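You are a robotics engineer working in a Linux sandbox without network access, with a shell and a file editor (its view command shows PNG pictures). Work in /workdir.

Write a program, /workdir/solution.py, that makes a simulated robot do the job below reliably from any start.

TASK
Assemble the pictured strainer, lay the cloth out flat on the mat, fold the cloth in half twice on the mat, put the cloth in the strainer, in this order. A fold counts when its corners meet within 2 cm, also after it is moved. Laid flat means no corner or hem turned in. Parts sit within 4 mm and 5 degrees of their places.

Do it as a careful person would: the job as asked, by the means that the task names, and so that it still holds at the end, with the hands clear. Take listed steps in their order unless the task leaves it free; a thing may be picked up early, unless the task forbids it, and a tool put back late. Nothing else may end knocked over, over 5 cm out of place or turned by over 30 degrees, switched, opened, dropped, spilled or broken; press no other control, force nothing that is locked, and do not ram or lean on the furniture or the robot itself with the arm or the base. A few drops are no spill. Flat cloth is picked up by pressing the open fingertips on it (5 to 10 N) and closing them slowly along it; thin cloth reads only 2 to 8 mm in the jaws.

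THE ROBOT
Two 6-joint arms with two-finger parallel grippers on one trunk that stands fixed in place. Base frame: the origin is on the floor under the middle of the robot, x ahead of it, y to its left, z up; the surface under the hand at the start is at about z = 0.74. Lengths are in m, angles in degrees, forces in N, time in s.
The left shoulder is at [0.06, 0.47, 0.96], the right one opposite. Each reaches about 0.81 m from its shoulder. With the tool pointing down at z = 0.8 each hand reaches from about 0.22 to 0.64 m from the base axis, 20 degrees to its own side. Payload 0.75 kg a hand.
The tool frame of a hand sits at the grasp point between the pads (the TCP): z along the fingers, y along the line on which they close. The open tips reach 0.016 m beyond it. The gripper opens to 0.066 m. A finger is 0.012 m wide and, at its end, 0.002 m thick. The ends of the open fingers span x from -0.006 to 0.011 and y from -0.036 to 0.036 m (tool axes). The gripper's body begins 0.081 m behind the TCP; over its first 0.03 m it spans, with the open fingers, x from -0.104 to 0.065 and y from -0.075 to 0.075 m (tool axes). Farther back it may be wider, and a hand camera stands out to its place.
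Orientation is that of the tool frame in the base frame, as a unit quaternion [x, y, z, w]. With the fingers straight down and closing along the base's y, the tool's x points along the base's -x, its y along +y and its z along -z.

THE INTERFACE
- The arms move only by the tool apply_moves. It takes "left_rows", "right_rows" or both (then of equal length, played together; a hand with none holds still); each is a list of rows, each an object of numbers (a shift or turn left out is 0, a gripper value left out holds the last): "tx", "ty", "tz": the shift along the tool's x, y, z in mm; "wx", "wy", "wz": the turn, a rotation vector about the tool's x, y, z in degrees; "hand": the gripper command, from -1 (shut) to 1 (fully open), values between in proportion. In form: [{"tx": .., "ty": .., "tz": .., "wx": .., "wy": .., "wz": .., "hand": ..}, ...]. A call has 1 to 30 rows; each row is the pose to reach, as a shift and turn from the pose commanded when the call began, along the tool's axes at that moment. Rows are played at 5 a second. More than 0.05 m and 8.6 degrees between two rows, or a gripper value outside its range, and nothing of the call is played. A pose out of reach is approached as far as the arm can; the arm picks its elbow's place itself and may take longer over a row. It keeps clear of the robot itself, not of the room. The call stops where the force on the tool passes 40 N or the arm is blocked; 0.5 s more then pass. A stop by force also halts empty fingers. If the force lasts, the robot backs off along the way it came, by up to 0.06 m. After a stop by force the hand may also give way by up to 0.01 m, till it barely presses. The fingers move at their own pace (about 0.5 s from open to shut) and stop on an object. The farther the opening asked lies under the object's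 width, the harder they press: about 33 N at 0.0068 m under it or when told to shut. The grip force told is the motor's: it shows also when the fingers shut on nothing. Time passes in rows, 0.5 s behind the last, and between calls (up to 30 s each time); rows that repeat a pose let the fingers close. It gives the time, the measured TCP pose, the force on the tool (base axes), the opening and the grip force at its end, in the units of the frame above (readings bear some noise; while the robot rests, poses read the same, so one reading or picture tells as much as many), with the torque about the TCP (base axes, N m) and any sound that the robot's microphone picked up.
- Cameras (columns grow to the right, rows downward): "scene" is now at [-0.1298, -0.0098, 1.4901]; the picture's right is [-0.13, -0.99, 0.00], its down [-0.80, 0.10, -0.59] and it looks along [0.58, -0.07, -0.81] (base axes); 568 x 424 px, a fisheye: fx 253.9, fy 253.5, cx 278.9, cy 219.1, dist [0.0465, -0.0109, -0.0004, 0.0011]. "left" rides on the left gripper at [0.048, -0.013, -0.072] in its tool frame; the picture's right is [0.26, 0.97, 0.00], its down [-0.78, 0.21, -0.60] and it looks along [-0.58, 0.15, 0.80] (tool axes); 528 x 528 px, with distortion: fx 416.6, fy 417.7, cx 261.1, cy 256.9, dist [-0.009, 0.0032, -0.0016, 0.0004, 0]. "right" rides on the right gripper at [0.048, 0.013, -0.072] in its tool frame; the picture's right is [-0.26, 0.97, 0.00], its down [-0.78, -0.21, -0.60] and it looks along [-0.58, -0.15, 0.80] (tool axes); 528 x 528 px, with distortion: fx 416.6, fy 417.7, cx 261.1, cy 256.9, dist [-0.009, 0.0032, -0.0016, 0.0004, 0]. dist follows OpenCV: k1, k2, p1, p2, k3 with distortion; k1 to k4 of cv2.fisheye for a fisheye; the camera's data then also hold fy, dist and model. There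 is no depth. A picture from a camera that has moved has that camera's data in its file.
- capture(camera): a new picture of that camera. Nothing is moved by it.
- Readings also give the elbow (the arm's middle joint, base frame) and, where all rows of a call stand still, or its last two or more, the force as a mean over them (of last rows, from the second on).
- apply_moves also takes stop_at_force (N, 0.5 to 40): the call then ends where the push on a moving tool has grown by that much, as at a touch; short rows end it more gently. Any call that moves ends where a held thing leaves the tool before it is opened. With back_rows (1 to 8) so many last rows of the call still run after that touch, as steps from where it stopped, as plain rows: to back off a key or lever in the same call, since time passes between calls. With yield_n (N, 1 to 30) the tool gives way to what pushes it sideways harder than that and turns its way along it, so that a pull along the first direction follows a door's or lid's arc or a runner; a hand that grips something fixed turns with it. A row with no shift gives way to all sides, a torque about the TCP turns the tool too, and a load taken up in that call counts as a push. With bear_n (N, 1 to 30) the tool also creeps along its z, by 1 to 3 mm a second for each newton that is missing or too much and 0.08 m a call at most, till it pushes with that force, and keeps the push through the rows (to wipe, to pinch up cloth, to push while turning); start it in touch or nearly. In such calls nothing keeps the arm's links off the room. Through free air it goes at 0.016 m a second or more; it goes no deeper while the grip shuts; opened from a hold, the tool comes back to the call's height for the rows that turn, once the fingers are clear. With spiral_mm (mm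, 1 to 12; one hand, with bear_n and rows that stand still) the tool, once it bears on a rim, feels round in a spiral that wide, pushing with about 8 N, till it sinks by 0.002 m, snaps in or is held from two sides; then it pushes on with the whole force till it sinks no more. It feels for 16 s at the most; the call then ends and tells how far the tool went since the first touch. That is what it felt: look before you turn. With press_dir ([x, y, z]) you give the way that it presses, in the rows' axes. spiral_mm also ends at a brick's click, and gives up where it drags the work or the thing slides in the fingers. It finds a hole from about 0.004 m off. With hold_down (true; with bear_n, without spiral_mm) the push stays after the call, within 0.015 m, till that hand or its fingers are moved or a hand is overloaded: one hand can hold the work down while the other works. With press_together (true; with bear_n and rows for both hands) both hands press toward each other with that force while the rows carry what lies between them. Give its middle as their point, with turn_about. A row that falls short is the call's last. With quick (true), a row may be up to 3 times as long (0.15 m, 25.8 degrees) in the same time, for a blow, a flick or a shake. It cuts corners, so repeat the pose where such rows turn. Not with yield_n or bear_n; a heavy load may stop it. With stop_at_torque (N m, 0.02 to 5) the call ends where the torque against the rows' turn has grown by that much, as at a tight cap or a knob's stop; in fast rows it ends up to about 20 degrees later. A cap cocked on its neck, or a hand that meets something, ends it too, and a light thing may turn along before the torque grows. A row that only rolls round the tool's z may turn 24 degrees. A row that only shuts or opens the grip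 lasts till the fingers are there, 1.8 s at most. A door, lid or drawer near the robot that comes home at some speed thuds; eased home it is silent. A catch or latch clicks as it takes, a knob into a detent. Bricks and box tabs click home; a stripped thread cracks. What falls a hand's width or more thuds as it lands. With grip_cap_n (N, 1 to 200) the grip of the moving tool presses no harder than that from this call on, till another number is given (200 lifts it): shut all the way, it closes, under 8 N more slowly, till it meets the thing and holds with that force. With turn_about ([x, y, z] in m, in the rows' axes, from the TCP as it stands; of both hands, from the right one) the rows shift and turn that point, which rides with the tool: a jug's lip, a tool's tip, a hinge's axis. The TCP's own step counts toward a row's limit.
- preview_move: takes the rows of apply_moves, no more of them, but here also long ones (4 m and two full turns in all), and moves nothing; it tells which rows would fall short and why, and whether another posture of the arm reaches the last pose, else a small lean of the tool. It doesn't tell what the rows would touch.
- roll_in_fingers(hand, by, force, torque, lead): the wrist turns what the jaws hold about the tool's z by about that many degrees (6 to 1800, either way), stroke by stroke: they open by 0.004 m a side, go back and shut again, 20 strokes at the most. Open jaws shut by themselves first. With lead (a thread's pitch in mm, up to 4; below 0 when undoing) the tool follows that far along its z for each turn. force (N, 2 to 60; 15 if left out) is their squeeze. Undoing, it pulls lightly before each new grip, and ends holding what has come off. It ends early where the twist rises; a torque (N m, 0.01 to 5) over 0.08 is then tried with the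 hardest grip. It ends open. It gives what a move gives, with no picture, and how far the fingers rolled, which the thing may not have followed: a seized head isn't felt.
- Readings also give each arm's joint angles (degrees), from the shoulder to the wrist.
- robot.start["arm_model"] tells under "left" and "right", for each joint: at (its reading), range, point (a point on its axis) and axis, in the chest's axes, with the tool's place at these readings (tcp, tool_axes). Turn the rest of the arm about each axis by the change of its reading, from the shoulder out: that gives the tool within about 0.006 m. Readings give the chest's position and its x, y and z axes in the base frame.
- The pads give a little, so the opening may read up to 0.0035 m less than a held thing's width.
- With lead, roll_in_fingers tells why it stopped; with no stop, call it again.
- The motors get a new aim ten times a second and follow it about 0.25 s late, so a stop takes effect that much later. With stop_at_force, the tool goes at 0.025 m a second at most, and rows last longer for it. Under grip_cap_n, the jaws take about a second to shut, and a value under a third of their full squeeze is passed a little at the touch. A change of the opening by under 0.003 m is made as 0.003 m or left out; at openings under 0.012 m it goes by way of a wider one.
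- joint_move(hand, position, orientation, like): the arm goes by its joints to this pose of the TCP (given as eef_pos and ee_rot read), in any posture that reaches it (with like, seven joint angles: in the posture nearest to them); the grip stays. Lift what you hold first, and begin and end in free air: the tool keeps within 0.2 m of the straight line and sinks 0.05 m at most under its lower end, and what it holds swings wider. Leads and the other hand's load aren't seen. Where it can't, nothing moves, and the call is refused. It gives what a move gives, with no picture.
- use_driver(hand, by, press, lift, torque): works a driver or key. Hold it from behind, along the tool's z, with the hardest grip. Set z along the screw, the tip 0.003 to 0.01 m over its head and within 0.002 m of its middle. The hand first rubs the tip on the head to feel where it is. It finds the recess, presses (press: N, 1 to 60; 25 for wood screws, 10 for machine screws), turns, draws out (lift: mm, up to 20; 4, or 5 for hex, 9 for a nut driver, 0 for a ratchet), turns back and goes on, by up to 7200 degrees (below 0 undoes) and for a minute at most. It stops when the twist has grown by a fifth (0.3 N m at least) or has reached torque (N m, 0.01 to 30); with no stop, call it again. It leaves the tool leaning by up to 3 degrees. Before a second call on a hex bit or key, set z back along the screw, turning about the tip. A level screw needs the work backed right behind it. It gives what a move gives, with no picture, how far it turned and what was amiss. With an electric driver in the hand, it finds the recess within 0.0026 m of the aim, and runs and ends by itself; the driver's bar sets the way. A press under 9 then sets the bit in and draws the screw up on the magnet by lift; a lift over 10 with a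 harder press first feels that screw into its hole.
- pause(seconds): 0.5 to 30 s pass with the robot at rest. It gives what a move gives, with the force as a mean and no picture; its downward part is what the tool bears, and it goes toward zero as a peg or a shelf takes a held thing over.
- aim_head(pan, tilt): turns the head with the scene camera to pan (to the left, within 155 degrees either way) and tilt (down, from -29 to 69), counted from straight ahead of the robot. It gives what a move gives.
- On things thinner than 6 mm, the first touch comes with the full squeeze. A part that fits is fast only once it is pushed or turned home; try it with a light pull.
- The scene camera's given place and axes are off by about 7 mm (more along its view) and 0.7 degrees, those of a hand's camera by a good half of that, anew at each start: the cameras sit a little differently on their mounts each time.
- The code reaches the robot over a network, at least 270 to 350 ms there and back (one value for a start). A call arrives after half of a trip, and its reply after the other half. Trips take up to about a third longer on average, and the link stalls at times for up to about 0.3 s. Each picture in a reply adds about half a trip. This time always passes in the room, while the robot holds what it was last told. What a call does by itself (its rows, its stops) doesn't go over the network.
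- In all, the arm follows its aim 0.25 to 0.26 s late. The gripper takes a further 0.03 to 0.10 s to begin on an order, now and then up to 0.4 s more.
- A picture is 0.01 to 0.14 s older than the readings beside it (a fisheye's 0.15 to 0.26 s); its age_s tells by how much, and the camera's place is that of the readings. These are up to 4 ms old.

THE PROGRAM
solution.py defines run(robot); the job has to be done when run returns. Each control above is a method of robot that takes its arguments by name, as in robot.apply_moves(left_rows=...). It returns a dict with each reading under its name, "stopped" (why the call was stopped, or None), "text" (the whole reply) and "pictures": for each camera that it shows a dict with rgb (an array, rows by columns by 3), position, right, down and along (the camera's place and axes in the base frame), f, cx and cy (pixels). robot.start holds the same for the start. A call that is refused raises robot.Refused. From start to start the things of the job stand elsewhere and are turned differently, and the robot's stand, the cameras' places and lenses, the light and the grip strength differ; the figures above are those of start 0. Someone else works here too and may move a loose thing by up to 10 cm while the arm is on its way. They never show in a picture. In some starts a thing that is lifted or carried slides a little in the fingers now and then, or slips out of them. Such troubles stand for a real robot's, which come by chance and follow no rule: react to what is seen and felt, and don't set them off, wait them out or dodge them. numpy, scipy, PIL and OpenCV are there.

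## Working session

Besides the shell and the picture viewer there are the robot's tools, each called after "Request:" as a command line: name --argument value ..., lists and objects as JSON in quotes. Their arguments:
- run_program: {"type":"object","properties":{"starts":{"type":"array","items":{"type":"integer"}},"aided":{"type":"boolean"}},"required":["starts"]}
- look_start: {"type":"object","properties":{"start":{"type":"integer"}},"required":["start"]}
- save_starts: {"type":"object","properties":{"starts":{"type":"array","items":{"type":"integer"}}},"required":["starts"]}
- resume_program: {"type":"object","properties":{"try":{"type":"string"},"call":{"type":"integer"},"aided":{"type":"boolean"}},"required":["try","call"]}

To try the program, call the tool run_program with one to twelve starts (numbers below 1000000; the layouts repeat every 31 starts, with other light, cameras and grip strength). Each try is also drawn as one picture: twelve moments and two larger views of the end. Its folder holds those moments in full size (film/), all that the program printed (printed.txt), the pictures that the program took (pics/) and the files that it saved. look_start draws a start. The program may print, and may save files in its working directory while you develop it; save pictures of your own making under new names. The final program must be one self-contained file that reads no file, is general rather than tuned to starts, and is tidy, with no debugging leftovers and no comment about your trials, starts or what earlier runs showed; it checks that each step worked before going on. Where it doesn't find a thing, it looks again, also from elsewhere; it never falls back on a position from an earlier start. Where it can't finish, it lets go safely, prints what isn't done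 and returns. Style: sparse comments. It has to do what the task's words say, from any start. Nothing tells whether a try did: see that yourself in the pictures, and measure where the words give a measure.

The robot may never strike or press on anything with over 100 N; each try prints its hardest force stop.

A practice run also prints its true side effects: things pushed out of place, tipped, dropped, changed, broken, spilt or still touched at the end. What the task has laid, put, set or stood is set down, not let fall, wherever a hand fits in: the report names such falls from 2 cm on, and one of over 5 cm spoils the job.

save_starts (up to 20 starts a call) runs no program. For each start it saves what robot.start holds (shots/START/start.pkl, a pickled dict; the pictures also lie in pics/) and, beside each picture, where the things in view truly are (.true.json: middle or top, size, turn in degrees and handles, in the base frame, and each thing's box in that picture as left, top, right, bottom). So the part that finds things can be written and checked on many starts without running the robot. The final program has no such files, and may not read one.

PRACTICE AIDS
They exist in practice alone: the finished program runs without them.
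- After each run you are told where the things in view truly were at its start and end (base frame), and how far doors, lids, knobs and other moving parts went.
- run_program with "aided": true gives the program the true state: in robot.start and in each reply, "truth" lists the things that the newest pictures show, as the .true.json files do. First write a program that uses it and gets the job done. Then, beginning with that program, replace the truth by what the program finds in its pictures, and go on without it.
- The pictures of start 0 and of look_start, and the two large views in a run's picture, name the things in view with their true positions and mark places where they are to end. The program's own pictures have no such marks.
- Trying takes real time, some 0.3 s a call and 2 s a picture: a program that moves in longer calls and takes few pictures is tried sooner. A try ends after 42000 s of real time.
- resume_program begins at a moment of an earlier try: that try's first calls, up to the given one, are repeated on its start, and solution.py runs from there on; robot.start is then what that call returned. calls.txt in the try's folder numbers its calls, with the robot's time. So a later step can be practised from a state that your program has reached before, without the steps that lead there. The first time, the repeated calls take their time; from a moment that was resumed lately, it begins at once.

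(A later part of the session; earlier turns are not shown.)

```bash
cd /workdir && cat src/60_cloth_vision.py src/70_cloth.py
```

```text
# ---------------------------------------------------------------- seeing the cloth

SIDE = 0.27
TABLE_EDGE = 0.236
STRIPE = 0.035
Corner = collections.namedtuple('Corner', 'place inward angle doubt index')


def stripes(view):
    return ramp(view.red, 0.2, 0.5) * ramp(view.blue, -0.36, -0.26) * ~view.dark


def paleness(view):
    glare = ramp(blur(np.float32(view.raw[..., 0]), 1), 238, 248)
    return ramp(view.blue, -0.34, -0.25) * np.maximum(ramp(view.red, -0.07, -0.01) * ramp(view.blue, 0.03, -0.02), glare) * ~view.dark


def linen(view):
    """How much each pixel looks like the cloth. Paper is told from it by being a little bluer."""
    pale = paleness(view)
    plain = (pale > 0.9) & (view.red < 0.1)
    striped = plain & (blur(stripes(view), 3) > 0.02)
    if striped.sum() < 30:
        return pale
    bluer = view.blue - np.median(view.blue[striped]) - 0.03 * ramp(np.float32(view.raw[..., 1]), 232, 250)
    paper = plain & (blur((bluer - 0.036) * plain, 2.5) > 0)
    paper = cv2.morphologyEx(np.uint8(paper), cv2.MORPH_OPEN, disc(2))
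    count, labels, stats, _ = cv2.connectedComponentsWithStats(paper)
    sheets = np.isin(labels, np.flatnonzero(stats[:, cv2.CC_STAT_AREA] > 500)) & (paper > 0)
    return pale * (1 - cv2.dilate(np.uint8(sheets), disc(3)))


def bright(view):
    """Which pixels are about as bright as the cloth: that tells it from the grey floor and the sieve's mesh."""
    light, near = view.light + view.red, blur(stripes(view) * linen(view), 3) > 0.1
    return light > np.percentile(light[near], 60) - 0.5 if near.any() else ~view.dark


def cloth_places(view):
    """Where the scene camera shows bright, faintly striped patches on the table, the likeliest first."""
    plan = Plan([0.51, 0, TABLE + 0.015], 0.28, 0.67, 0.003)
    pale, red, light, seen = plan.map(view, linen(view), view.red, view.light)
    patch = cv2.morphologyEx(np.uint8((pale > 0.5) & (light > np.median(light[seen]) + 0.1)), cv2.MORPH_OPEN, disc(3))
    count, labels, _, middles = cv2.connectedComponentsWithStats(patch)
    lines = ramp(red - cv2.morphologyEx(red, cv2.MORPH_OPEN, disc(3)), 0.03, 0.1) * cv2.erode(patch, disc(2))
    weights = np.bincount(labels.ravel(), lines.ravel(), count)
    return [plan.place(middles[i, ::-1]) for i in np.argsort(-weights)[:2] if weights[i] > 3]


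def line_through(points):
    """A point on the line that fits the points, and its direction."""
    line = cv2.fitLine(np.float32(points[:, :2] * 1000), cv2.DIST_HUBER, 2, 0.01, 0.001).ravel().astype(float)
    return at(line[2:] / 1000, points[0, 2]), at(line[:2], 0)


def crossing(a, b):
    return a[0] + a[1] * np.linalg.lstsq(np.c_[a[1], -b[1]], b[0] - a[0], rcond=None)[0][0]


class Sight:
    """The cloth's footprint as the views show it."""

    def __init__(self, views, centre, mat, half=0.3, step=0.001):
        self.views = views  # DBG
        for view in views:
            hands = cv2.morphologyEx(np.uint8(view.dark), cv2.MORPH_OPEN, disc(6))
            view.hidden = view.hidden | (cv2.dilate(hands, disc(8)) > 0)
        self.plan = plan = Plan(centre + UP * 0.001, half, half, step)
        in_sieve = centre[2] > MAT_TOP + 0.01
        on_table = (plan.points[..., 0] > TABLE_EDGE + 0.008) & ~in_sieve
        likeness = np.where(in_sieve | (square_distance(mat, plan.points) < MAT_HALF - 0.003), hull(plan, views, paleness), hull(plan, views, linen))
        likeness = likeness * np.maximum(hull(plan, views, bright), on_table)
        mask = cv2.morphologyEx(np.uint8(blur(likeness, 1) > 0.5), cv2.MORPH_OPEN, disc((0.004 if in_sieve else 0.002) / step))
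        mask = cv2.morphologyEx(mask, cv2.MORPH_CLOSE, disc(0.003 / step))
        self.maps = [plan.map(view, stripes(view), view.light) for view in views]
        self.red, seen = np.max([(red * seen, seen) for red, _, seen in self.maps], 0)
        count, labels = cv2.connectedComponents(mask)
        weights = np.bincount(labels.ravel(), self.red.ravel() * mask.ravel(), count)
        mask = np.uint8((labels == np.argmax(weights)) & (mask > 0))
        contours = cv2.findContours(mask, cv2.RETR_EXTERNAL, cv2.CHAIN_APPROX_NONE)[0]
        self.mask = cv2.drawContours(mask, contours, -1, 1, -1) > 0
        self.outline = plan.place(contours[0][:, 0, ::-1]) if contours else np.zeros((0, 3))
        self.points = plan.points[self.mask]
        self.area = self.mask.sum() * (step / SIDE) ** 2
        self.found = self.area > 0.06 and weights.max() * step ** 2 > 5e-5
        self.middle = (self.points.min(0) + self.points.max(0)) / 2 if self.found else centre
        self.seen = cv2.erode(np.uint8(seen), disc(3), borderValue=0)
        self.seen_by_all = cv2.erode(np.uint8(np.min([seen for _, _, seen in self.maps] or [seen], 0)), disc(3))
        self.whole = self.found and plan.read(self.seen, self.outline).mean() > 0.995
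        dbg_sight(self)  # DBG

    def inward(self, p, radius=0.03):
        near = self.points[norm(self.points[:, :2] - p[:2]) < radius]
        return unit(at(near.mean(0) - p, 0))

    def gap(self, p):
        return norm(self.outline[:, :2] - p[:2]).min()

    def walk(self, start, steps):
        return self.outline[(start + np.asarray(steps)) % len(self.outline)]

    def shading(self, p):
        """How unevenly the cloth round p is lit: little where it lies flat."""
        near = (norm(self.plan.points[..., :2] - p[:2]) < 0.022) & (cv2.erode(np.uint8(self.mask), disc(1)) > 0)
        samples = [light[near & seen & (red < 0.05)] for red, light, seen in self.maps]
        return np.mean([sample.std() for sample in samples if len(sample) > 40] or [0.1])

    def unlike_corner(self, place, inward):
        """How poorly the stripes near place match those of the cloth's corners, which have one beside either hem."""
        along = np.arange(0.006, 0.034, 0.002)[:, None]
        misfits = []
        for u, v in itertools.permutations([spin(45) @ inward, spin(-45) @ inward]):
            stripe = max(self.plan.read(self.red, place + u * along + v * (gap + slope * (along - 0.006))).mean()
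                         - abs(gap - STRIPE) / 0.04 - 0.7 * abs(slope)
                         for gap in STRIPE + np.linspace(-0.01, 0.01, 11) for slope in np.linspace(-0.3, 0.3, 7))
            margin = self.plan.read(self.red, place + u * along + v * np.arange(0.003, 0.022, 0.002)[:, None, None]).mean()
            misfits.append(1.8 * (1 - max(stripe, 0)) + 15 * min(margin, 0.1))
        return min(misfits)

    def corners(self):
        """The convex corners of the outline, those most like a corner of flat cloth first."""
        out, reach = self.outline, 22
        back, ahead = unit(np.roll(out, reach, 0) - out), unit(np.roll(out, -reach, 0) - out)
        sharpness = np.where(self.plan.read(self.mask, out + unit(back + ahead) * 0.006) > 0.5, (back * ahead).sum(1), -1)
        found = []
        for i in np.flatnonzero((sharpness >= maximum_filter1d(sharpness, 2 * reach, mode='wrap')) & (sharpness > -0.7)):
            legs = [self.walk(i, way * np.arange(6, 34)) for way in (1, -1)]
            lines = [line_through(leg) for leg in legs]
            ways = [way * np.sign(way @ (leg[-1] - leg[0])) for (_, way), leg in zip(lines, legs)]
            angle, place = np.degrees(np.arccos(np.clip(ways[0] @ ways[1], -1, 1))), crossing(*lines)
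            blunt, inward = min(self.gap(place), 0.015), unit(ways[0] + ways[1])
            place = place if blunt < 0.005 else out[i]
            doubt = (max(angle - 90, 0) / 29 + blunt / 0.03 + min(self.shading(out[i]), 0.1) / 0.042 + self.unlike_corner(place, inward)
                     + 3 * (self.plan.read(self.seen, place[None])[0] < 0.5))
            found.append(Corner(place, inward, angle, doubt, i))
        return sorted(found, key=lambda corner: corner.doubt)

    def legs(self, corner):
        """The points up to which the outline runs straight from the corner, both ways."""
        for way in (1, -1):
            walk = self.walk(corner.index, way * np.arange(130))
            bows = [np.abs(np.cross(walk[:n] - corner.place, unit(walk[n] - corner.place))[:, 2]).max() for n in range(20, 130)]
            yield walk[19 + np.argmax(np.r_[bows, 1] > 0.005)]

    def off_hem(self, a, b):
        """How far the outline between two corners is from being a straight edge as long as the cloth's side."""
        count = wrap(b.index - a.index, len(self.outline))
        edge = self.walk(a.index, np.arange(abs(count) + 1, dtype=int) * int(np.sign(count)))
        bow = np.abs(np.cross(edge - a.place, unit(b.place - a.place))[:, 2]).max()
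        return abs(norm(b.place - a.place) - SIDE) + bow

    def pairs(self):
        """Pairs of corners that may be neighbouring corners of the cloth, with their doubts, the likeliest first."""
        found = [(a.doubt + b.doubt + min(self.off_hem(a, b) / 0.02, 2), a, b) for a, b in itertools.combinations(self.corners, 2)
                 if 0.14 < norm(a.place - b.place) < SIDE + 0.025]
        return sorted(found, key=lambda pair: pair[0])

    def fitted(self, box):
        """The crossings of four straight lines along the outline, near the sides of the box."""
        for band in (0.03, 0.012, 0.008):
            lines = []
            for a, b in zip(box, np.roll(box, -1, 0)):
                along, across = ((self.outline - a) @ np.c_[unit(b - a), np.cross(unit(b - a), UP)]).T
                near = self.outline[(np.abs(across) < band) & (np.abs(along - norm(b - a) / 2) < 0.42 * norm(b - a))]
                lines.append(line_through(np.r_[near, [a, b]]))
            box = np.array([crossing(lines[i - 1], lines[i]) for i in range(4)])
        return box

    def quad(self):
        """The corners of the four-sided figure that fits the outline: near left, near right, far right and far left."""
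        box = self.fitted(np.array([at(p, self.plan.z) for p in cv2.boxPoints(cv2.minAreaRect(np.float32(self.outline[:, :2])))]))
        slant = wrap(heading(box[0] + box[1] - box[2] - box[3]) + 12, 90) - 12
        return np.array(sorted(box, key=lambda p: (heading(p - box.mean(0)) - slant - 90) % 360))

    def rectangle(self, trust=1.0):
        """The quad's corners as the outline has them, its sides, and how far the outline strays from it (times trust where a view is blocked)."""
        quad = self.quad()
        ends = list(zip(quad, np.roll(quad, -1, 0)))
        marks = np.concatenate([np.linspace(a, b, 60) for a, b in ends])
        distances = norm(marks[:, None, :2] - self.outline[None, :, :2])
        weights = np.maximum(self.plan.read(self.seen_by_all, np.r_[self.outline, marks]), trust)
        stray = (np.r_[distances.min(0), distances.min(1)] * weights).max()
        places = [corner.place for corner in self.corners]
        corners = np.array([min(places + [p], key=lambda q: norm(q - p) or 0.012) for p in quad])
        return corners, np.array([norm(b - a) for a, b in ends]), stray


# ---------------------------------------------------------------- handling the cloth

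PRESS = 6.0
EMPTY = 0.0007
FIRM = 0.0014
LEANS = np.array([np.zeros(3)] + [toward(way) * size for size in range(4, 62, 4) for way in range(0, 360, 30)])
# The open fingertips close along a heading and meet at the spot, while the hand slides that way by so much.
# Slack is how far the heading may be changed; another try is made so much farther along it.
Pinch = collections.namedtuple('Pinch', 'spot closing opening slide slack creep press', defaults=(0, 0, 0, PRESS))
# Letting go: the hands' lean, how far they open, how far they then sweep on, and how far they rise while opening.
Release = collections.namedtuple('Release', 'lean opening sweep lift')
PLAIN, LOW, SWEEP = Release(0, 0.03, 0, 0), Release(0, 0.04, 0, -0.007), Release(30, 0.016, 0.028, 0.005)


def upright(T):
    """A tool's lean, as a rotation vector in degrees, and its orientation without it."""
    lean = unit(np.cross(T[:3, 2], UP)) * np.degrees(np.arccos(min(1, -T[2, 2])))
    return lean, turn(-np.radians(lean)) @ T[:3, :3]


def pairings(options):
    """Choices of one (cost, poses...) for each arm in which the arms keep apart: their costs and first poses, cheapest first."""
    for choice in sorted(itertools.product(*options.values()), key=lambda c: sum(option[0] for option in c)):
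        poses = {arm: option[1] for arm, option in zip(options, choice)}
        if len(choice) == 1 or (all(hand_gap(A, B) > 0.011 for A, B in zip(choice[0][1:], choice[1][1:]))
                                and arm_gap({arm: arm.reach(T, margin=-3) for arm, T in poses.items()}) > 0.008):
            yield sum(option[0] for option in choice), poses


def together(options):
    return next(pairings(options), (np.inf, None))


def part(routes, first, end=None):
    return {arm: route[first:end] for arm, route in routes.items()}


def stage(routes, index):
    return {arm: route[index] for arm, route in routes.items()}


def standing(point, R, opening):
    """The pose in which the lowest edge of the fingertips is as high as the point below their middle."""
    return pose(point + UP * (0.006 * abs(R[2, 0]) + opening / 2 * abs(R[2, 1])) - R[:, 2] * TIP, R)


class Handling:
    """Looking at, pinching, carrying and releasing cloth with one hand or both."""

    def __init__(self, rig, mat, sieve):
        self.rig, self.mat = rig, mat
        self.middle = mat[:3, 3]
        self.note_strainer(sieve)

    def note_strainer(self, sieve):
        dish = sieve @ inverse(SIEVE_SEAT)
        self.sieve = sieve
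        self.obstacles = [(DISH, dish), (SIEVE, sieve)] + [(RAIL, dish @ seat) for seat in RAIL_SEATS]

    def ground(self, p):
        if square_distance(self.sieve, p) < 0.101:
            return self.sieve[2, 3] + MESH_HEIGHT
        return MAT_TOP if square_distance(self.mat, p) < MAT_HALF else TABLE

    def crowding(self, T):
        """A cost for a hand close to the strainer, the table or what stands behind the mat; infinite if too close."""
        body = apply(T, HAND.points)
        low = body[body[:, 2] < 0.85]
        room = body[body[:, 0] > 0.22, 2].min(initial=1) - MAT_TOP + 0.005
        if len(low):
            room = min([room] + [shape.distance(S, low) for shape, S in self.obstacles])
        behind = body[body[:, 1] < self.middle[1] + 0.3] - self.middle
        beyond = (behind[:, 0] - MAT_HALF - 0.15 * behind[:, 2]).max(initial=0)
        return np.inf if room < 0.003 else 100 * (max(0, 0.012 - room) + beyond)

    # ------------------------------------------------------------ looking

    def viewpoints(self, arm, centre, radius, yaws):
        """Costs and poses from which the hand camera sees a circle on the table, steeply and whole."""
        marks = centre + np.array([toward(way) * radius * size for way in range(0, 360, 30) for size in (0.6, 1)])
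        found = []
        for yaw, lean, row in itertools.product(yaws, range(-18, 31, 6), (-0.2, -0.1, 0)):
            T = arm.viewpoint(centre, tool_down(yaw, lean), 0.12 + 1.7 * radius, row)
< truncated lines 274-286 >
...s(centre[1]) < 0.2 and together(options)[1]:
            self.rig.go(together(options)[1])
            return Sight([self.rig.look(arm) for arm in options], centre, self.mat)
        views = []
        for arm in sorted(options, key=lambda arm: options[arm][0][0] - arm.side * centre[1] * 10)[:1]:
            turned = [] if self.rig.holding else -arm.side * np.array([55, 43])
            for found in (options[arm], self.viewpoints(arm, centre, radius, turned)):
                for _, T in found[:1]:
                    self.rig.go({arm: T})
                    views.append(self.rig.look(arm))
        if not views:
            raise Failed('no hand camera gets to see the cloth')
        return Sight(views, centre, self.mat)

    def find(self, guess=None, radius=0.19):
        """A sight of the whole cloth."""
        def places():
            if guess is not None:
                yield guess
            self.rig.park()
            yield from cloth_places(self.rig.look())
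            yield from (self.middle + [dx, dy, 0] for dx, dy in ((0.08, 0.33), (0, 0), (-0.05, -0.325), (0, 0.55)))

        for place in places():
            with contextlib.suppress(Failed):
                sight = self.look(place, radius)
                if sight.found and not sight.whole:
                    sight = self.look(sight.middle, 0.22)
                if sight.found:
                    return sight
        raise Failed('the cloth was not found')

    # ------------------------------------------------------------ planning

    def grips(self, arm, pinch, flip):
        """Costs and tool poses for the pinch, with the hand camera on one side of the closing line."""
        found, others = [], [other.tool(other.goal) for other in self.rig.holding]
        for swerve, lean in itertools.product(np.arange(-pinch.slack, pinch.slack + 1, 15), range(-44, 45, 4)):
            closing = pinch.closing + swerve
            end = standing(at(pinch.spot, self.ground(pinch.spot)), tool_down(closing + flip, lean), pinch.opening)
            T = shifted(end, -toward(pinch.closing) * pinch.slide)
            if all(arm.reach(S, margin=2) is not None for S in (T, backed(T, 0.05), end)) and all(hand_gap(T, S) > 0.015 for S in others):
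                cost = abs(swerve) / 15 + abs(lean) / 20 + abs(wrap(closing + flip - arm.bearing(pinch.spot))) / 120 + self.crowding(T)
                found += [(cost, T, end)] * bool(cost < np.inf and self.crowding(end) < np.inf)
        return found

    def holds(self, arm, point, before, swing, lean):
        """Costs and poses with the fingertips at point that follow the pose before, turned by swing and leaned as wanted."""
        leaned, R = upright(before)
        roll = arm.reach(before, margin=-3)[5]
        twists = (0, 9, -9) if abs(roll) > 2.6 else (0,)
        costs = norm(LEANS - lean) / 10 + (norm(LEANS - leaned) / 12) ** 2
        for i, twist in itertools.product(np.argsort(costs), twists):
            S = turn(np.radians(LEANS[i])) @ spin(swing + twist) @ R
            T = pose(point - S[:, 2] * TIP, S)
            joints = arm.reach(T, margin=2)
            if joints is not None and abs(joints[5] - roll) < 2.8 and self.crowding(T) < 2:
                yield costs[i] + abs(twist) / 10, T, nudged(before, difference(T, before) / 2)

    def plan(self, poses, routes, turns=None, lean=0):
        """Cost and routes of poses that take the fingertips through the points, turning them about the vertical by so many degrees."""
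        begin = {arm: arm.reach(T, margin=-3) for arm, T in poses.items()}
        if any(q is None for q in begin.values()):
            return np.inf, None
        total, legs = 0, []
        for i in range(len(next(iter(routes.values())))):
            for count in (1, 20, 90):
                cost, leg = together({arm: list(itertools.islice(self.holds(
                    arm, np.array(routes[arm][i], float), T, np.diff(turns[arm], prepend=0)[i] if turns else 0, lean), count))
                    for arm, T in poses.items()})
                if leg:
                    break
            else:
                dbg('no leg', i, [routes[arm][i] for arm in routes]) if os.environ.get('LEGS') else None  # DBG
                return np.inf, None
            total, poses, legs = total + cost, leg, legs + [leg]
        planned = {arm: [leg[arm] for leg in legs] for arm in poses}
        try:
            self.rig.lines(planned, 0.03, begin)
        except Failed:
            return np.inf, None
        return total / len(legs), planned

    def choose(self, pinches, routes=None, turns=None):
        """The cost and the poses of the best way to make the pinches and then follow the routes."""
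        options = {(arm, flip): self.grips(arm, pinch, flip) for arm, pinch in pinches.items() for flip in (90, -90)}
        best = np.inf, None
        for flips in itertools.product((90, -90), repeat=len(pinches)):
            for cost, poses in itertools.islice(pairings({arm: options[arm, flip] for arm, flip in zip(pinches, flips)}), 0, 12, 4):
                if cost < best[0] and self.way_up(poses):
                    cost += self.plan(poses, routes, turns)[0] if routes else 0
                    best = min(best, (cost, poses), key=lambda b: b[0])
                    if cost < np.inf:
                        break
        return best

    # ------------------------------------------------------------ touching

    def way_up(self, poses, sweep=np.zeros(3)):
        """Routes that take the hands from these poses, after a level sweep, up to a safe height."""
        routes = {}
        for arm, T in poses.items():
            p, back = tips(T) + sweep, at(-T[:3, 2], 0)
            routes[arm] = [p, p + back * 0.02 + UP * 0.035, at(p + back * 0.06, max(SAFE_HEIGHT, p[2] + 0.06))][0 if sweep.any() else 1:]
        return self.plan(poses, routes)[1]

    def come_down(self, poses, ends, openings):
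        """Bring the hands from above, the way they would leave the poses, to the ends; a hand that has no part makes room."""
        rig, above = self.rig, self.way_up(poses)
        if not above:
            raise Failed('the hands do not get down to the cloth')
        if len(poses) + len(rig.holding) == 1:
            rig.park(rig.other(*poses))
        rig.go(stage(above, -1), openings)
        return rig.follow({arm: [above[arm][0], T] for arm, T in ends.items()}, 0.025)

    def pinch(self, pinches, poses, least=FIRM, tries=3, most=FULL_OPEN):
        """Come down on the cloth and pinch it; a hand that gets too little tries again, wider. True if every hand holds some.

        A hand that reads more than most has caught several layers: it tries again, narrower.
        """
        rig, arms = self.rig, list(poses)
        self.come_down(poses, {arm: backed(T, 0.016) for arm, T in poses.items()}, {arm: pinches[arm].opening for arm in arms})
        rig.holding += arms
        for left in reversed(range(tries)):
            if rig.stopped or not self.gather(pinches, poses):
                return False
            if max(arm.width for arm in arms) > most:
                wider, most = -0.012, FULL_OPEN
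            else:
                wider, arms = 0.012, [arm for arm in arms if arm.width < least]
            if not arms or not left:
                break
            pinches = {arm: pinches[arm]._replace(spot=pinches[arm].spot + toward(pinches[arm].closing) * pinches[arm].creep,
                                                  opening=min(pinches[arm].opening + wider, FULL_OPEN)) for arm in arms}
            poses = {arm: shifted(poses[arm], toward(pinches[arm].closing) * pinches[arm].creep) for arm in arms}
            rig.follow({arm: [shifted(arm.tool(arm.goal), UP * 0.004)] for arm in arms}, widths=dict.fromkeys(arms, 0.02))
            rig.follow({arm: [backed(T, 0.016)] for arm, T in poses.items()}, 0.008, widths={arm: pinches[arm].opening for arm in arms})
        return self.has_cloth()

    def smooth(self, strokes, height):
        """Stroke outward over a corner with each shut hand, at that height, press it down and draw it on by the stroke's slide."""
        poses = self.choose(strokes)[1]
        if not poses:
            raise Failed('the hands do not reach the cloth\'s corners')
        begin = {arm: shifted(T, UP * height - toward(strokes[arm].closing) * 0.03) for arm, T in poses.items()}
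        done = (self.come_down(begin, begin, 0.0) and self.rig.follow({arm: [shifted(T, UP * height)] for arm, T in poses.items()}, 0.008)
                and self.gather(strokes, poses))
        self.withdraw(list(poses))
        return done

    def drag(self, routes, opening):
        """Press the fingertips on the cloth at the first poses and draw it through the others, making up for the arms' lag."""
        rig, arms, begin = self.rig, list(routes), stage(routes, 0)
        done = self.come_down(begin, {arm: shifted(T, UP * 0.016) for arm, T in begin.items()}, opening)
        rig.settle(arms, 0.002, 1, 2)
        lead = dict.fromkeys(arms, np.zeros(3))
        for i in [*range(len(routes[arms[0]])), -1]:
            poses = stage(routes, i)
            done = done and rig.follow({arm: [shifted(T, lead[arm])] for arm, T in poses.items()}, 0.008, forces=dict.fromkeys(arms, -4.5 * UP))
            lead = {arm: np.clip(lead[arm] + 0.5 * at(tips(T) - tips(arm.tool()), 0), -0.015, 0.015) for arm, T in poses.items()}
            dbg('drawn', i, [(mm(tips(arm.tool()) - tips(T)).tolist(), last_force(arm)) for arm, T in poses.items()]); dbg_layers('D', self)  # DBG
        rig.follow({arm: [shifted(arm.tool(), UP * z) for z in (0.002, 0.02)] for arm in arms}, 0.01)
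        self.withdraw(arms)
        return done

    def draw(self, spots, middles, swings):
        """Draw the cloth with a shut hand on each spot, so that its middle passes through the points, turned by the swings."""
        pinches = {arm: Pinch(spot, heading(spot - middles[0]), 0, slack=90) for arm, spot in spots.items()}
        points = {arm: [at(p + spin(s) @ (spot - middles[0]), MAT_TOP + 0.008) for p, s in zip(middles[1:], swings[1:])] for arm, spot in spots.items()}
        turns = dict.fromkeys(spots, swings[1:])
        poses = self.choose(pinches, points, turns)[1]
        if not poses:
            raise Failed('the hands do not reach across the cloth')
        routes = self.plan(poses, points, turns)[1]
        dbg('draw', [[int(norm(upright(T)[0])) for T in [poses[arm]] + route] for arm, route in routes.items()])  # DBG
        return self.drag({arm: [standing(at(tips(T), MAT_TOP + 0.002), T[:3, :3], 0.004) for T in [poses[arm]] + route] for arm, route in routes.items()}, 0.0)

    def gather(self, pinches, poses):
        """Press the open fingertips down and close them slowly."""
        rig, arms = self.rig, list(poses)
        rig.settle(arms, 0.002, 1, 2)
        if not rig.follow({arm: [shifted(T, -UP * 0.001)] for arm, T in poses.items()}, 0.006):
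            return False
        rig.play({arm: [arm.goal] * 2 for arm in arms}, None, {arm: np.outer([0.5, 1], -pinches[arm].press * UP) for arm in arms})
        dbg('pressed', [(arm.name, mm(difference(arm.tool(), T)), last_force(arm), np.round(T[:3, 0], 1), int(norm(upright(T)[0]))) for arm, T in poses.items()])  # DBG
        pinches[arms[0]].slide < 0 and dbg_layers('patted', self)  # DBG
        shares = np.linspace(0, 1, 6)[1:]
        slides = {arm: toward(pinches[arm].closing) * pinches[arm].slide for arm in arms}
        routes = {arm: [shifted(T, slides[arm] * s) for s in shares] for arm, T in poses.items()}
        forces = {arm: 50 * slides[arm] - pinches[arm].press * UP for arm in arms}
        widths = {arm: pinch.opening * (1 - shares) for arm, pinch in pinches.items()}
        done = rig.play(rig.lines(routes, 0.05), widths, forces)
        if not done and 'left the tool' in rig.stopped:
            # A first wrinkle that slips from between the fingers ends the call early.
            done = rig.follow(part(routes, -1), widths={arm: widths[arm][-1] for arm in arms}, forces=forces)
        dbg('pinched', [(arm.name, arm.width, mm(difference(arm.tool(), routes[arm][-1]))[:3]) for arm in arms], [round(pinches[arm].opening * 1000) for arm in arms])  # DBG
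        return done

    def has_cloth(self):
        return not self.rig.stopped and all(arm.width > EMPTY for arm in self.rig.holding)

    def held_at(self):
        return {arm: tips(arm.tool(arm.goal)) for arm in self.rig.holding}

    def carry(self, routes, turns=None, step=0.025, lean=0):
        """Take the fingertips through the routes. True if the cloth is still held at the end."""
        planned = self.plan({arm: arm.tool(arm.goal) for arm in routes}, routes, turns, lean)[1]
        if not planned:
            raise Failed('the hands do not reach the cloth\'s place')
        self.rig.follow(planned, step)
        return self.has_cloth()

    def release(self, style=PLAIN, way=np.zeros(3), keep=()):
        """Open while the hands move along way, which unrolls the pinched hem, and rise. The arms in keep hold on."""
        rig = self.rig
        poses, rig.holding = {arm: arm.tool(arm.goal) for arm in rig.holding if arm not in keep}, list(keep)
        way = way * (style.sweep > 0)
        ends = self.plan(poses, {arm: [tips(T) + way * style.opening / 2 + UP * style.lift] for arm, T in poses.items()})[1]
        paths = rig.lines({arm: [nudged(T, difference(ends[arm][0] if ends else T, T) * s) for s in (1 / 3, 2 / 3, 1)] for arm, T in poses.items()}, 0.05)
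        rig.play(paths, {arm: np.linspace(0, style.opening, len(path) + 1)[1:] for arm, path in paths.items()})
        self.withdraw(list(poses), way * style.sweep)

    def withdraw(self, arms, sweep=np.zeros(3)):
        poses = {arm: arm.tool(arm.goal) for arm in arms}
        straight = {arm: [shifted(T, UP * 0.1)] for arm, T in poses.items()}
        self.rig.follow(self.way_up(poses, sweep) or self.way_up(poses) or straight, 0.018)

    def put_down(self):
        """Lower whatever the hands still hold, and let go."""
        points = self.held_at()
        with contextlib.suppress(Failed):
            if max(p[2] for p in points.values()) > MAT_TOP + 0.03:
                low = {arm: np.clip(at(p, 0), self.middle + [-0.12, -0.12, 0.02], self.middle + [0.1, 0.35, 0.02]) for arm, p in points.items()}
                self.carry({arm: [at(low[arm], p[2]), low[arm]] for arm, p in points.items()})
        self.release()

    def attempt(self, step, *arguments):
        """Run a step; what it leaves in the hands is put down. True if it came to its end."""
        done = False
        dbg_time(); dbg('STEP', step.__name__)  # DBG
        with contextlib.suppress(Failed, self.rig.robot.Refused):
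            step = dbg_trouble(step)  # DBG
            done = step(*arguments)
        if self.rig.holding:
            self.put_down()
        dbg('DONE', step.__name__, done, dbg_widths(self))  # DBG
        return done
```

```bash
cd /workdir && cat src/75_spread.py; cat an60.py an62.py an65.py; cat fl.sh
```

```text
# ---------------------------------------------------------------- laying the cloth flat

AWAY = toward(0)
# Where the fingertips meet, along the hem and inward from a corner, and their opening.
HEM_GRIPS = [(0.014, 0.011, 0.032), (0.014, 0.016, 0.04)]
ONE_LAYER = 0.0033


def corner_pinch(corner, along, grip, straight=False):
    """A pinch across that hem of the corner which runs most nearly along the given way; also the hem's direction."""
    inset, depth, opening = grip
    side = np.sign(np.cross(along, corner.inward)[2]) or 1
    hem = along if straight else spin(-45 * side) @ corner.inward
    inward = spin(90 * side) @ hem
    return Pinch(corner.place + hem * inset + inward * depth, heading(inward), opening, slack=45, creep=0.006), hem


def tip_pinch(corner, top_layer):
    """A pinch across the corner's tip; a narrow one takes only the top layer."""
    depth, opening = (0.02, 0.026) if top_layer else (0.015, 0.042)
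    return Pinch(corner.place + corner.inward * depth, heading(corner.inward) + 90, opening, slack=45)


def second_pinches(sight, held, doubled):
    """Costs and pinches on a corner next to the held one or, unless the cloth lies doubled, on a hem by the farthest."""
    farthest = norm(sight.outline - held).max()
    for corner in sight.corners:
        distance = norm(corner.place - held)
        if doubled:
            if 0.17 < distance < 0.29:
                yield corner.doubt, tip_pinch(corner, True)
        elif distance > max(farthest - 0.015, SIDE):
            for hem in sight.legs(corner):
                length = min(norm(hem - corner.place), 0.11)
                spot = corner.place + unit(hem - corner.place) * max(length - 0.02, 0.02)
                inward = sight.inward(spot, 0.015)
                yield (corner.doubt + abs(corner.angle - 90) / 30 + 3 - 30 * length,
                       Pinch(spot + inward * 0.011, heading(inward), 0.032, slack=30, creep=0.006))
        elif distance > 0.19:
            yield 2 * corner.doubt - 1, corner_pinch(corner, unit(held - corner.place), HEM_GRIPS[0])[0]


def is_square(sight, area, side, stray):
    """Whether the footprint is a square of at least that area and side, from which the outline strays no farther."""
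    if sight.area < area:
        return False
    _, sides, strays = sight.rectangle()
    dbg('square?', sight.area, np.round(sides * 1000), strays)  # DBG
    return sides.min() > side and strays < stray


class Spreading(Handling):
    def __init__(self, rig, mat, sieve):
        super().__init__(rig, mat, sieve)
        # The flat cloth's place: on the mat, and as far as it allows in both arms' reach.
        self.place = self.middle + [-0.012, np.clip(-0.4 * self.middle[1], -0.02, 0.01), 0]
        self.aloft = at([0.45, self.place[1] + 0.015], 1.01)
        # Pinched corners stay curled up. Once the cloth has been turned over, the near ones curl down, as the folds need them.
        self.turnings = 0

    def over_edge(self, end, length, low):
        """A landing that draws the hanging cloth up over the table's near edge, which unrolls its hem."""
        marks = (0.02, length + 0.04), (-0.08, length + 0.025), (-0.08, low), (0.01, low)
        return [at([self.middle[0] - MAT_HALF + x, end[1]], TABLE + z) for x, z in marks] + [end]

    def lay(self, routes, way, style, keep=()):
        """Follow the routes, which go that way and down to the mat, and let go there."""
        if not self.carry(routes, step=0.018, lean=np.cross(-way, UP) * style.lean):
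            return False
        self.release(style, way, keep)
        return True

    def line(self, middle, width):
        return {arm: middle + [0, arm.side * width / 2, 0] for arm in self.rig.arms}

    def through(self, points):
        return self.carry({arm: [p] for arm, p in points.items()})

    def stretch(self, width):
        """Part the hands over the mat till the cloth just holds them back; returns how far apart they are then, or None if it is lost."""
        rig, lags = self.rig, []
        for wanted in np.arange(min(width, 0.39) - 0.012, 0.4, 0.012):
            if not self.through(self.line(self.aloft, wanted)):
                return None
            width = tips(rig.left.tool())[1] - tips(rig.right.tool())[1]
            lags.append(wanted - width)
            if len(lags) > 2 and lags[-1] > min(np.min(lags[1:]), 0.003) + 0.0045:
                break
        dbg('stretched', width, dbg_widths(self)); dbg_cloth('taut', self)  # DBG
        return width - 0.002

    def laying_path(self, width, gathered):
        length = min(SIDE - gathered, SIDE ** 2 / (width + 0.025))
        end = self.place + [length - SIDE / 2, max(0, self.middle[1] - 0.145 + width / 2 - self.place[1]), 0.008]
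        return self.over_edge(end, length, length - 0.035)

    def lay_out(self, width, gathered, style, keep=()):
        """Lay the cloth that hangs between the hands down."""
        if width is None:
            return False
        first, *path = [self.line(p, width) for p in self.laying_path(width, gathered)]
        if not self.through(first):
            return False
        self.rig.rest(0.8)
        dbg_cloth('curtain', self); dbg(dbg_widths(self))  # DBG
        return self.lay({arm: [points[arm] for points in path] for arm in self.rig.arms}, AWAY, style, keep)

    # ------------------------------------------------------------ from a heap

    def take_corner(self, corners, top_layer):
        """Pinch the first corner in reach, with the left hand if it gets there. Returns the arm that holds it."""
        for arm, corner in itertools.product(self.rig.arms, corners):
            pinches = {arm: tip_pinch(corner, top_layer)}
            cost, poses = self.choose(pinches)
            if cost < 8:
                dbg('CORNER', arm.name, corner.place, corner.doubt, 'off', dbg_off(self, corner.place), cost, top_layer)  # DBG
                return arm if self.pinch(pinches, poses, tries=2, most=ONE_LAYER if top_layer else FULL_OPEN) else None
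        raise Failed('no corner of the cloth is in reach')

    def hang(self, arm, point, roll):
        """Lift the held cloth clear of the table and bring it to point, with the wrist at that angle."""
        T = arm.tool(arm.goal)
        here, inward = tips(T), unit(at(point - tips(T), 0))
        swing = arm.bearing(point) + roll - arm.bearing(here) - wrap(heading(-upright(T)[1][:, 0]) - arm.bearing(here))
        self.rig.park(self.rig.other(arm))
        route = [here + inward * 0.03 + UP * 0.11, at(here + inward * 0.11, 1.09), point]
        return self.carry({arm: route}, {arm: np.array([0, 0.6, 1]) * swing})

    def trail(self):
        """The left hand hangs the cloth over the mat and draws it down along it. Returns the sight of it."""
        rig, start = self.rig, np.array([0.42, min(self.middle[1], -0.01), 1.13])
        if self.hang(rig.left, start, -30):
            rig.rest(1)
            if self.carry({rig.left: [start + [0, 0.02, -0.04], at(start + [0, 0.36, 0], MAT_TOP + 0.02)]}, step=0.02):
                return self.look(start + [-0.02, 0.1, 0], 0.17)

    def take_second(self, sight, doubled):
        """The right hand pinches the likeliest of the second pinches that it reaches."""
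        rig = self.rig
        dbg_cloth('kite', self); dbg('area', sight.area)  # DBG
        for cost, pinch in sorted(second_pinches(sight, self.held_at()[rig.left], doubled), key=lambda option: option[0]):
            dbg('tip', cost, pinch.spot[:2], 'off', dbg_off(self, pinch.spot), norm(pinch.spot - self.held_at()[rig.left]))  # DBG
            poses = self.choose({rig.right: pinch})[1]
            if poses:
                return self.pinch({rig.right: pinch}, poses, tries=2 + doubled, most=ONE_LAYER if doubled else FULL_OPEN)
        return False

    def take_up(self):
        """Lift the cloth with both hands and stretch it in front of the robot; returns how far apart they are, or None."""
        points = self.held_at()
        apart = points[self.rig.left] - points[self.rig.right]
        width = min(norm(apart) - 0.01, 0.39)
        routes = {arm: [points[arm] + UP * 0.05, p] for arm, p in self.line(self.aloft, width - 0.012).items()}
        return self.stretch(width) if self.carry(routes, dict.fromkeys(routes, [0, wrap(90 - heading(apart))])) else None

    def open_out(self, corners, top_layer):
        """Hang the cloth from a corner, take it with the other hand as well, and lay it out.

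        While it comes down doubled, the left hand holds on and the right one changes to a corner next to the held one.
        """
        rig, arm = self.rig, self.take_corner(corners, top_layer)
        if arm is rig.right:
            return (self.hang(arm, np.array([0.36, self.middle[1] - 0.06, 1.1]), 0)
                    and self.carry({arm: [at([0.34, 0.13], MAT_TOP + 0.02)]}, step=0.02))
        sight = arm and self.trail()
        for doubled in (False, True, True):
            if not (sight and sight.found and self.take_second(sight, doubled) and self.lay_out(self.take_up(), 0.02, LOW, [rig.left])):
                return False
            sight = self.look(self.place - AWAY * 0.02, 0.17)
            if sight.area > 0.7:
                break
        self.release(LOW)
        return True

    # ------------------------------------------------------------ by two corners

    def pair_job(self, sight, a, b, grip):
        """The cost of lifting the cloth by the corners a (left hand) and b and laying it on the mat, and a function that does so."""
        rig, along, straight = self.rig, unit(b.place - a.place), sight.off_hem(a, b) < 0.04
        (left, left_hem), (right, right_hem) = corner_pinch(a, along, grip, straight), corner_pinch(b, -along, grip, straight)
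        pinches, middle, apart = {rig.left: left, rig.right: right}, (left.spot + right.spot) / 2, left.spot - right.spot
        swing, gathered = wrap(90 - heading(apart)), grip[1] + grip[2] / 2
        width = np.clip(norm(b.place - a.place), 0.262, 0.272) - 2 * grip[0] + 0.003
        inward = unit(sight.points.mean(0) - middle)
        near = (spin(swing) @ inward)[0] > 0
        path = self.laying_path(width, gathered)
        lifts = [middle + inward * 0.01 + UP * 0.04, at(middle + inward * 0.04, 0.87), at(middle * 0.6 + path[0] * 0.4, 0.96),
                 at(middle * 0.3 + path[0] * 0.7, 1.02)]
        shares = np.array([0, 0, 0.5] + [1] * (len(path) + 1))
        slack = max(min(norm(apart), width) - 0.017, 0.15)
        widths = [norm(apart) - 0.004] + [slack] * 3 + [width] * len(path)
        routes = {arm: [p + spin(swing * s) @ unit(apart) * arm.side * w / 2 for p, s, w in zip(lifts + path, shares, widths)] for arm in rig.arms}
        turns = {arm: (swing + wrap(heading(-apart) - heading(hem))) * shares for arm, hem in zip(rig.arms, (left_hem, -right_hem))}
        cost, poses = self.choose(pinches, routes, turns)

        def job():
            self.turnings = self.turnings + 1 if near and sight.area > 0.6 else 0
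            return (self.pinch(pinches, poses) and self.carry(part(routes, 0, 1)) and self.carry(part(routes, 1, 4), part(turns, 1, 4))
                    and self.lay_out(width if straight else self.stretch(slack + 0.01), gathered, PLAIN if near else LOW))

        dbg('hem', cost, [dbg_off(self, c.place) for c in (a, b)], [dbg_ids(self, c.place)[0] for c in (a, b)], straight, 'near' if near else 'far')  # DBG
        return cost + abs(swing) / 60 + 3 * (not near), job

    def lay_by_corners(self, sight, pairs, grip):
        best = np.inf, None
        for doubt, a, b in pairs:
            for left, right in ((a, b), (b, a)):
                if doubt + 1 < best[0] and left.place[1] > right.place[1] - 0.08:
                    cost, job = self.pair_job(sight, left, right, grip)
                    best = min(best, (doubt + cost / 3, job), key=lambda option: option[0])
        if best[1] is None:
            raise Failed('no two corners of the cloth are in reach')
        return best[1]()

    # ------------------------------------------------------------ truing

    def square_up(self, sight, diagonal):
        """Press the corners of a diagonal down, and stretch it if it is the shorter one."""
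        quad = sight.quad()
        lengths = norm(quad[:2] - quad[2:])
        near, far = sight.rectangle()[0][[diagonal, diagonal + 2]]
        short = (lengths[1 - diagonal] - lengths[diagonal]) / 2
        pull, outward = short + 0.007 if short > 0.003 else 0, unit(near - far)
        dbg('diagonal', diagonal, short, pull)  # DBG
        strokes = [Pinch(near + outward * (pull - 0.016), heading(outward), 0, pull, slack=90, press=4),
                   Pinch(far + outward * 0.016, heading(-outward), 0, slack=90, press=5)]
        return self.smooth(dict(zip(self.rig.arms, strokes[::-1] if diagonal else strokes)), 0.008)

    def draw_on_mat(self, sight):
        """Draw the flat cloth to its place by the two corners that lead."""
        quad = sight.quad()
        middle = quad.mean(0)
        leading = sorted(sorted(quad, key=lambda p: (middle - p) @ (self.place - middle))[:2], key=lambda p: -p[1])
        spots = {arm: p + unit(middle - p) * 0.05 for arm, p in zip(self.rig.arms, leading)}
        swing = -wrap(heading(quad[3] + quad[2] - quad[1] - quad[0]), 90)
        return self.draw(spots, np.linspace(middle, self.place, 4), np.linspace(0, swing, 4))

    def on_mat(self, sight):
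        dbg('on mat', square_distance(self.mat, sight.quad()).max() - MAT_HALF)  # DBG
        return square_distance(self.mat, sight.quad()).max() < MAT_HALF + 0.006

    def true_up(self, sight):
        """Bring a cloth that lies nearly flat onto the mat, press its corners down and make it square. Returns the new sight."""
        pressed = False
        for _ in range(5):
            quad = sight.quad()
            lengths = norm(quad[:2] - quad[2:])
            if not self.on_mat(sight) and self.attempt(self.draw_on_mat, sight):
                pass
            elif pressed and np.ptp(lengths) < 0.006:
                break
            else:
                for diagonal in np.argsort(-lengths)[int(pressed):]:
                    self.attempt(self.square_up, sight, diagonal)
                pressed = True
            sight = self.find(sight.middle)
            dbg_cloth('SQUARED', self)  # DBG
            if not is_square(sight, 0.97, 0.245, 0.022):
                break
        return sight

    def spread(self, sight, loose=None):
        """Lay the cloth flat on the mat, and return the sight of it. A folded cloth is first taken by the corner nearest to loose."""
        pair_tries = fruitless = truings = 0
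        self.turnings = 0
        for rounds in range(24):
            dbg_cloth('STATE', self); dbg('area', sight.area)  # DBG
            if (self.turnings or rounds > 15) and is_square(sight, 0.99, 0.25, 0.019):
                sight, ease, truings = self.true_up(sight), min(truings, 3) / 3, truings + 1
                if is_square(sight, 1.02 - 0.025 * ease, 0.262 - 0.006 * ease, 0.012 + 0.002 * ease) and self.on_mat(sight):
                    return sight
            pairs = [pair for pair in sight.pairs() if pair[0] < (9 if sight.area > 0.7 else 7)][:3]
            if loose is None and pairs and sight.area > 0.33 and abs(sight.middle[1]) < 0.25 and pair_tries < np.interp(sight.area, [0.69, 0.7, 0.95, 1], [2, 8, 8, 16]):
                done = self.attempt(self.lay_by_corners, sight, pairs, HEM_GRIPS[pair_tries // 2 % 2])
                pair_tries += 1 if done else 2
            else:
                skip = fruitless % max(1, min(3, len(sight.corners)))
                corners = sight.corners[skip:] + sight.corners[:skip] if loose is None else sorted(sight.corners, key=lambda c: norm(c.place - loose))
                done = self.attempt(self.open_out, corners, loose is not None)
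                pair_tries, fruitless, loose, self.turnings = 0, fruitless + 1, None, 0
            sight = self.find(self.place if done else sight.middle)
            fruitless *= sight.area < 0.62
        raise Failed('the cloth could not be laid flat')
"""held and free pairs through fold 2, in strip axes from the tips' goal"""
import sys,re,glob,numpy as np
np.set_printoptions(suppress=True,precision=0,linewidth=200)
num=lambda s:[float(x) for x in re.findall(r'-?\d+\.?\d*',s)]
for d in sorted(glob.glob(f'runs/{sys.argv[1]}_start*'),key=lambda s:int(s.split('start')[1])):
    L=open(d+'/dbg.txt').read().split('\n')
    idx=[i for i,l in enumerate(L) if '] turnover' in l]
    if not idx: continue
    i=idx[-1]; last=np.array(num(L[i].split('[')[-1]))[:2]*1000
    pl=[l for l in L[:i] if '] pulled [' in l][-1]; v=num(pl.split('pulled')[1]); quad=np.array(v[:8]).reshape(4,2); H=np.radians(v[-1])
    import pickle; mid=pickle.load(open(d+'/state.pkl','rb'))[1]['mat'][:2,3]*1000
    R=np.array([[np.cos(H),np.sin(H)],[-np.sin(H),np.cos(H)]]); last=last-[0,mid[1]]
    print(d[5:],'H %.0f'%v[-1],'quad3',R@(quad[3]-last),'quad2',R@(quad[2]-last))
    n=0
    for l in L[i:]:
        m=re.search(r'Z (\w+) held (.*) free (.*) h-f (.*) h (.*) z (.*) most (\d+)',l)
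        if not m or m[1]=='D': continue
        hd,fr,hf,h,z=[np.array(num(m[k])) for k in range(2,7)]
        h=h+[mid[0]-175,0]-last; f=h-hf[:2]
        print('   %-9s'%m[1],'fb',R@(f-fr[:2]/2),'ft',R@(f+fr[:2]/2),'ht',R@(h+hd[:2]/2),'hb',R@(h-hd[:2]/2),'z',z,'h-f',R@hf[:2],m[7])
        n+=m[1]=='seen'
        if n==2: break
"""layers 1..4 relative to their mean through the stow, in packet axes (along, out), and heights"""
import sys,re,glob,numpy as np
np.set_printoptions(suppress=True,precision=0,linewidth=200)
num=lambda s:[float(x) for x in re.findall(r'-?\d+\.?\d*',s)]
def layers(l):
    m=re.search(r'Z (\w+) held (.*) free (.*) h-f (.*) h (.*) z (.*) most (\d+) (.*)',l)
    if not m: return None
    hd,fr,hf,h,z=[np.array(num(m[k])) for k in range(2,7)]
    return m[1],np.array([-hf/2-fr/2,-hf/2+fr/2,hf/2+hd/2,hf/2-hd/2]),z,int(m[7]),m[8]
def rot(a): a=np.radians(a); return np.array([[np.cos(a),np.sin(a),0],[-np.sin(a),np.cos(a),0],[0,0,1]])
if __name__=='__main__':
  for d in sorted(glob.glob(f'runs/{sys.argv[1]}_start*'),key=lambda s:int(s.split('start')[1])):
    L=open(d+'/dbg.txt').read().split('\n')
    idx=[i for i,l in enumerate(L) if 'STEP lift_into_sieve' in l]
    if not idx: continue
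    print(d[5:]); i=idx[-1]; H=90
    i=max(k for k in range(i) if 'Z seen' in L[k])
    for l in L[i:]:
        r=layers(l)
        if 'folded? 2' in l: print('     ',l.split(']',1)[1])
        if '] bite' in l and H==90: print('     ',l.split(']',1)[1])
        if not r or r[0]=='D': continue
        if r[0]=='offered': H=None
        if r[0]=='hung': H=180; continue
        if H is None or r[0]=='released': continue
        c=r[1]@rot(H).T
        print('   %-8s'%r[0],'along',c[:,0],'out',c[:,1],'z',r[2],r[3],r[4])
"""tips of both hands (actual and goal) in strip axes through fold 2, with the true corners"""
import sys,re,pickle,numpy as np,os,glob
os.environ['DBGLOG']='/tmp/x.txt'
import solution as S
np.set_printoptions(suppress=True,precision=0,linewidth=220)
num=lambda s:[float(x) for x in re.findall(r'-?\d+\.?\d*',s)]
for d in sorted(glob.glob(f'runs/{sys.argv[1]}_start*'),key=lambda s:int(s.split('start')[1])):
    L=open(d+'/dbg.txt').read().split('\n')
    idx=[i for i,l in enumerate(L) if '] turnover' in l]
    if not idx or not os.path.exists(d+'/log.pkl'): continue
    i=idx[-1]
    pl=[l for l in L[:i] if '] pulled [' in l][-1]; v=num(pl.split('pulled')[1]); H=v[-1]; R=S.spin(-H)
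    st,calls,notes=pickle.load(open(d+'/log.pkl','rb'))
    mid=pickle.load(open(d+'/state.pkl','rb'))[1]['mat'][:2,3]*1000
    i0=max(k for k in range(i) if 'Z clamped' in L[k]); print(d[5:],H); O=None
    for l in L[i0:]:
        m=re.search(r'\[(\d+) .*Z (\w+) held (.*) free (.*) h-f (.*) h (.*) z (.*) most (\d+) (.*)',l)
        if not m or m[2]=='D': continue
        n=int(m[1]); T={}
        for t,c,kk in notes:
            if t=='play' and c<=n: T[kk['arm']]=kk
        if O is None: O=S.tips(T['left']['G']).copy(); O[2]=S.MAT_TOP
        f=lambda X:R@(S.tips(X)-O)*1000
        h=np.array(num(m[6]))+[mid[0]-175,mid[1]]; fr=h-np.array(num(m[5]))[:2]
        g=lambda p:(R@(np.r_[p,0]-O*1000))[:2]
        if m[2] in('both','over'): print('  %-6s'%m[2],'L',f(T['left']['T']),'goal',f(T['left']['G']),'R',f(T['right']['T']),'goal',f(T['right']['G']),'d %.0f goal %.0f'%tuple(1000*S.norm(S.tips(T['left'][k])-S.tips(T['right'][k])) for k in 'TG'),'h',g(h),'f',g(fr),m[9])
        if m[2]=='released': print('  rel   h',g(h),'f',g(fr),'h-f',g(h)-g(fr)); break
#!/bin/bash
# fl.sh RUN_startN : the log from FLAT on, short
sed -n '/FLAT/,$p' runs/$1/dbg.txt | sed 's/np.float64//g' | grep -v -E "drawn|Z D |\] draw |cpu|sieve 0|strainer|DONE run True|pressed|marked|leans|turn strip|pulled open|STEP|OVERTIME|\] set |Z both|Z laid|Z opened|Z offered" | sed 's/, /,/g; s/ p[0-9]*\]/&/' | cut -c1-${2:-170}
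```

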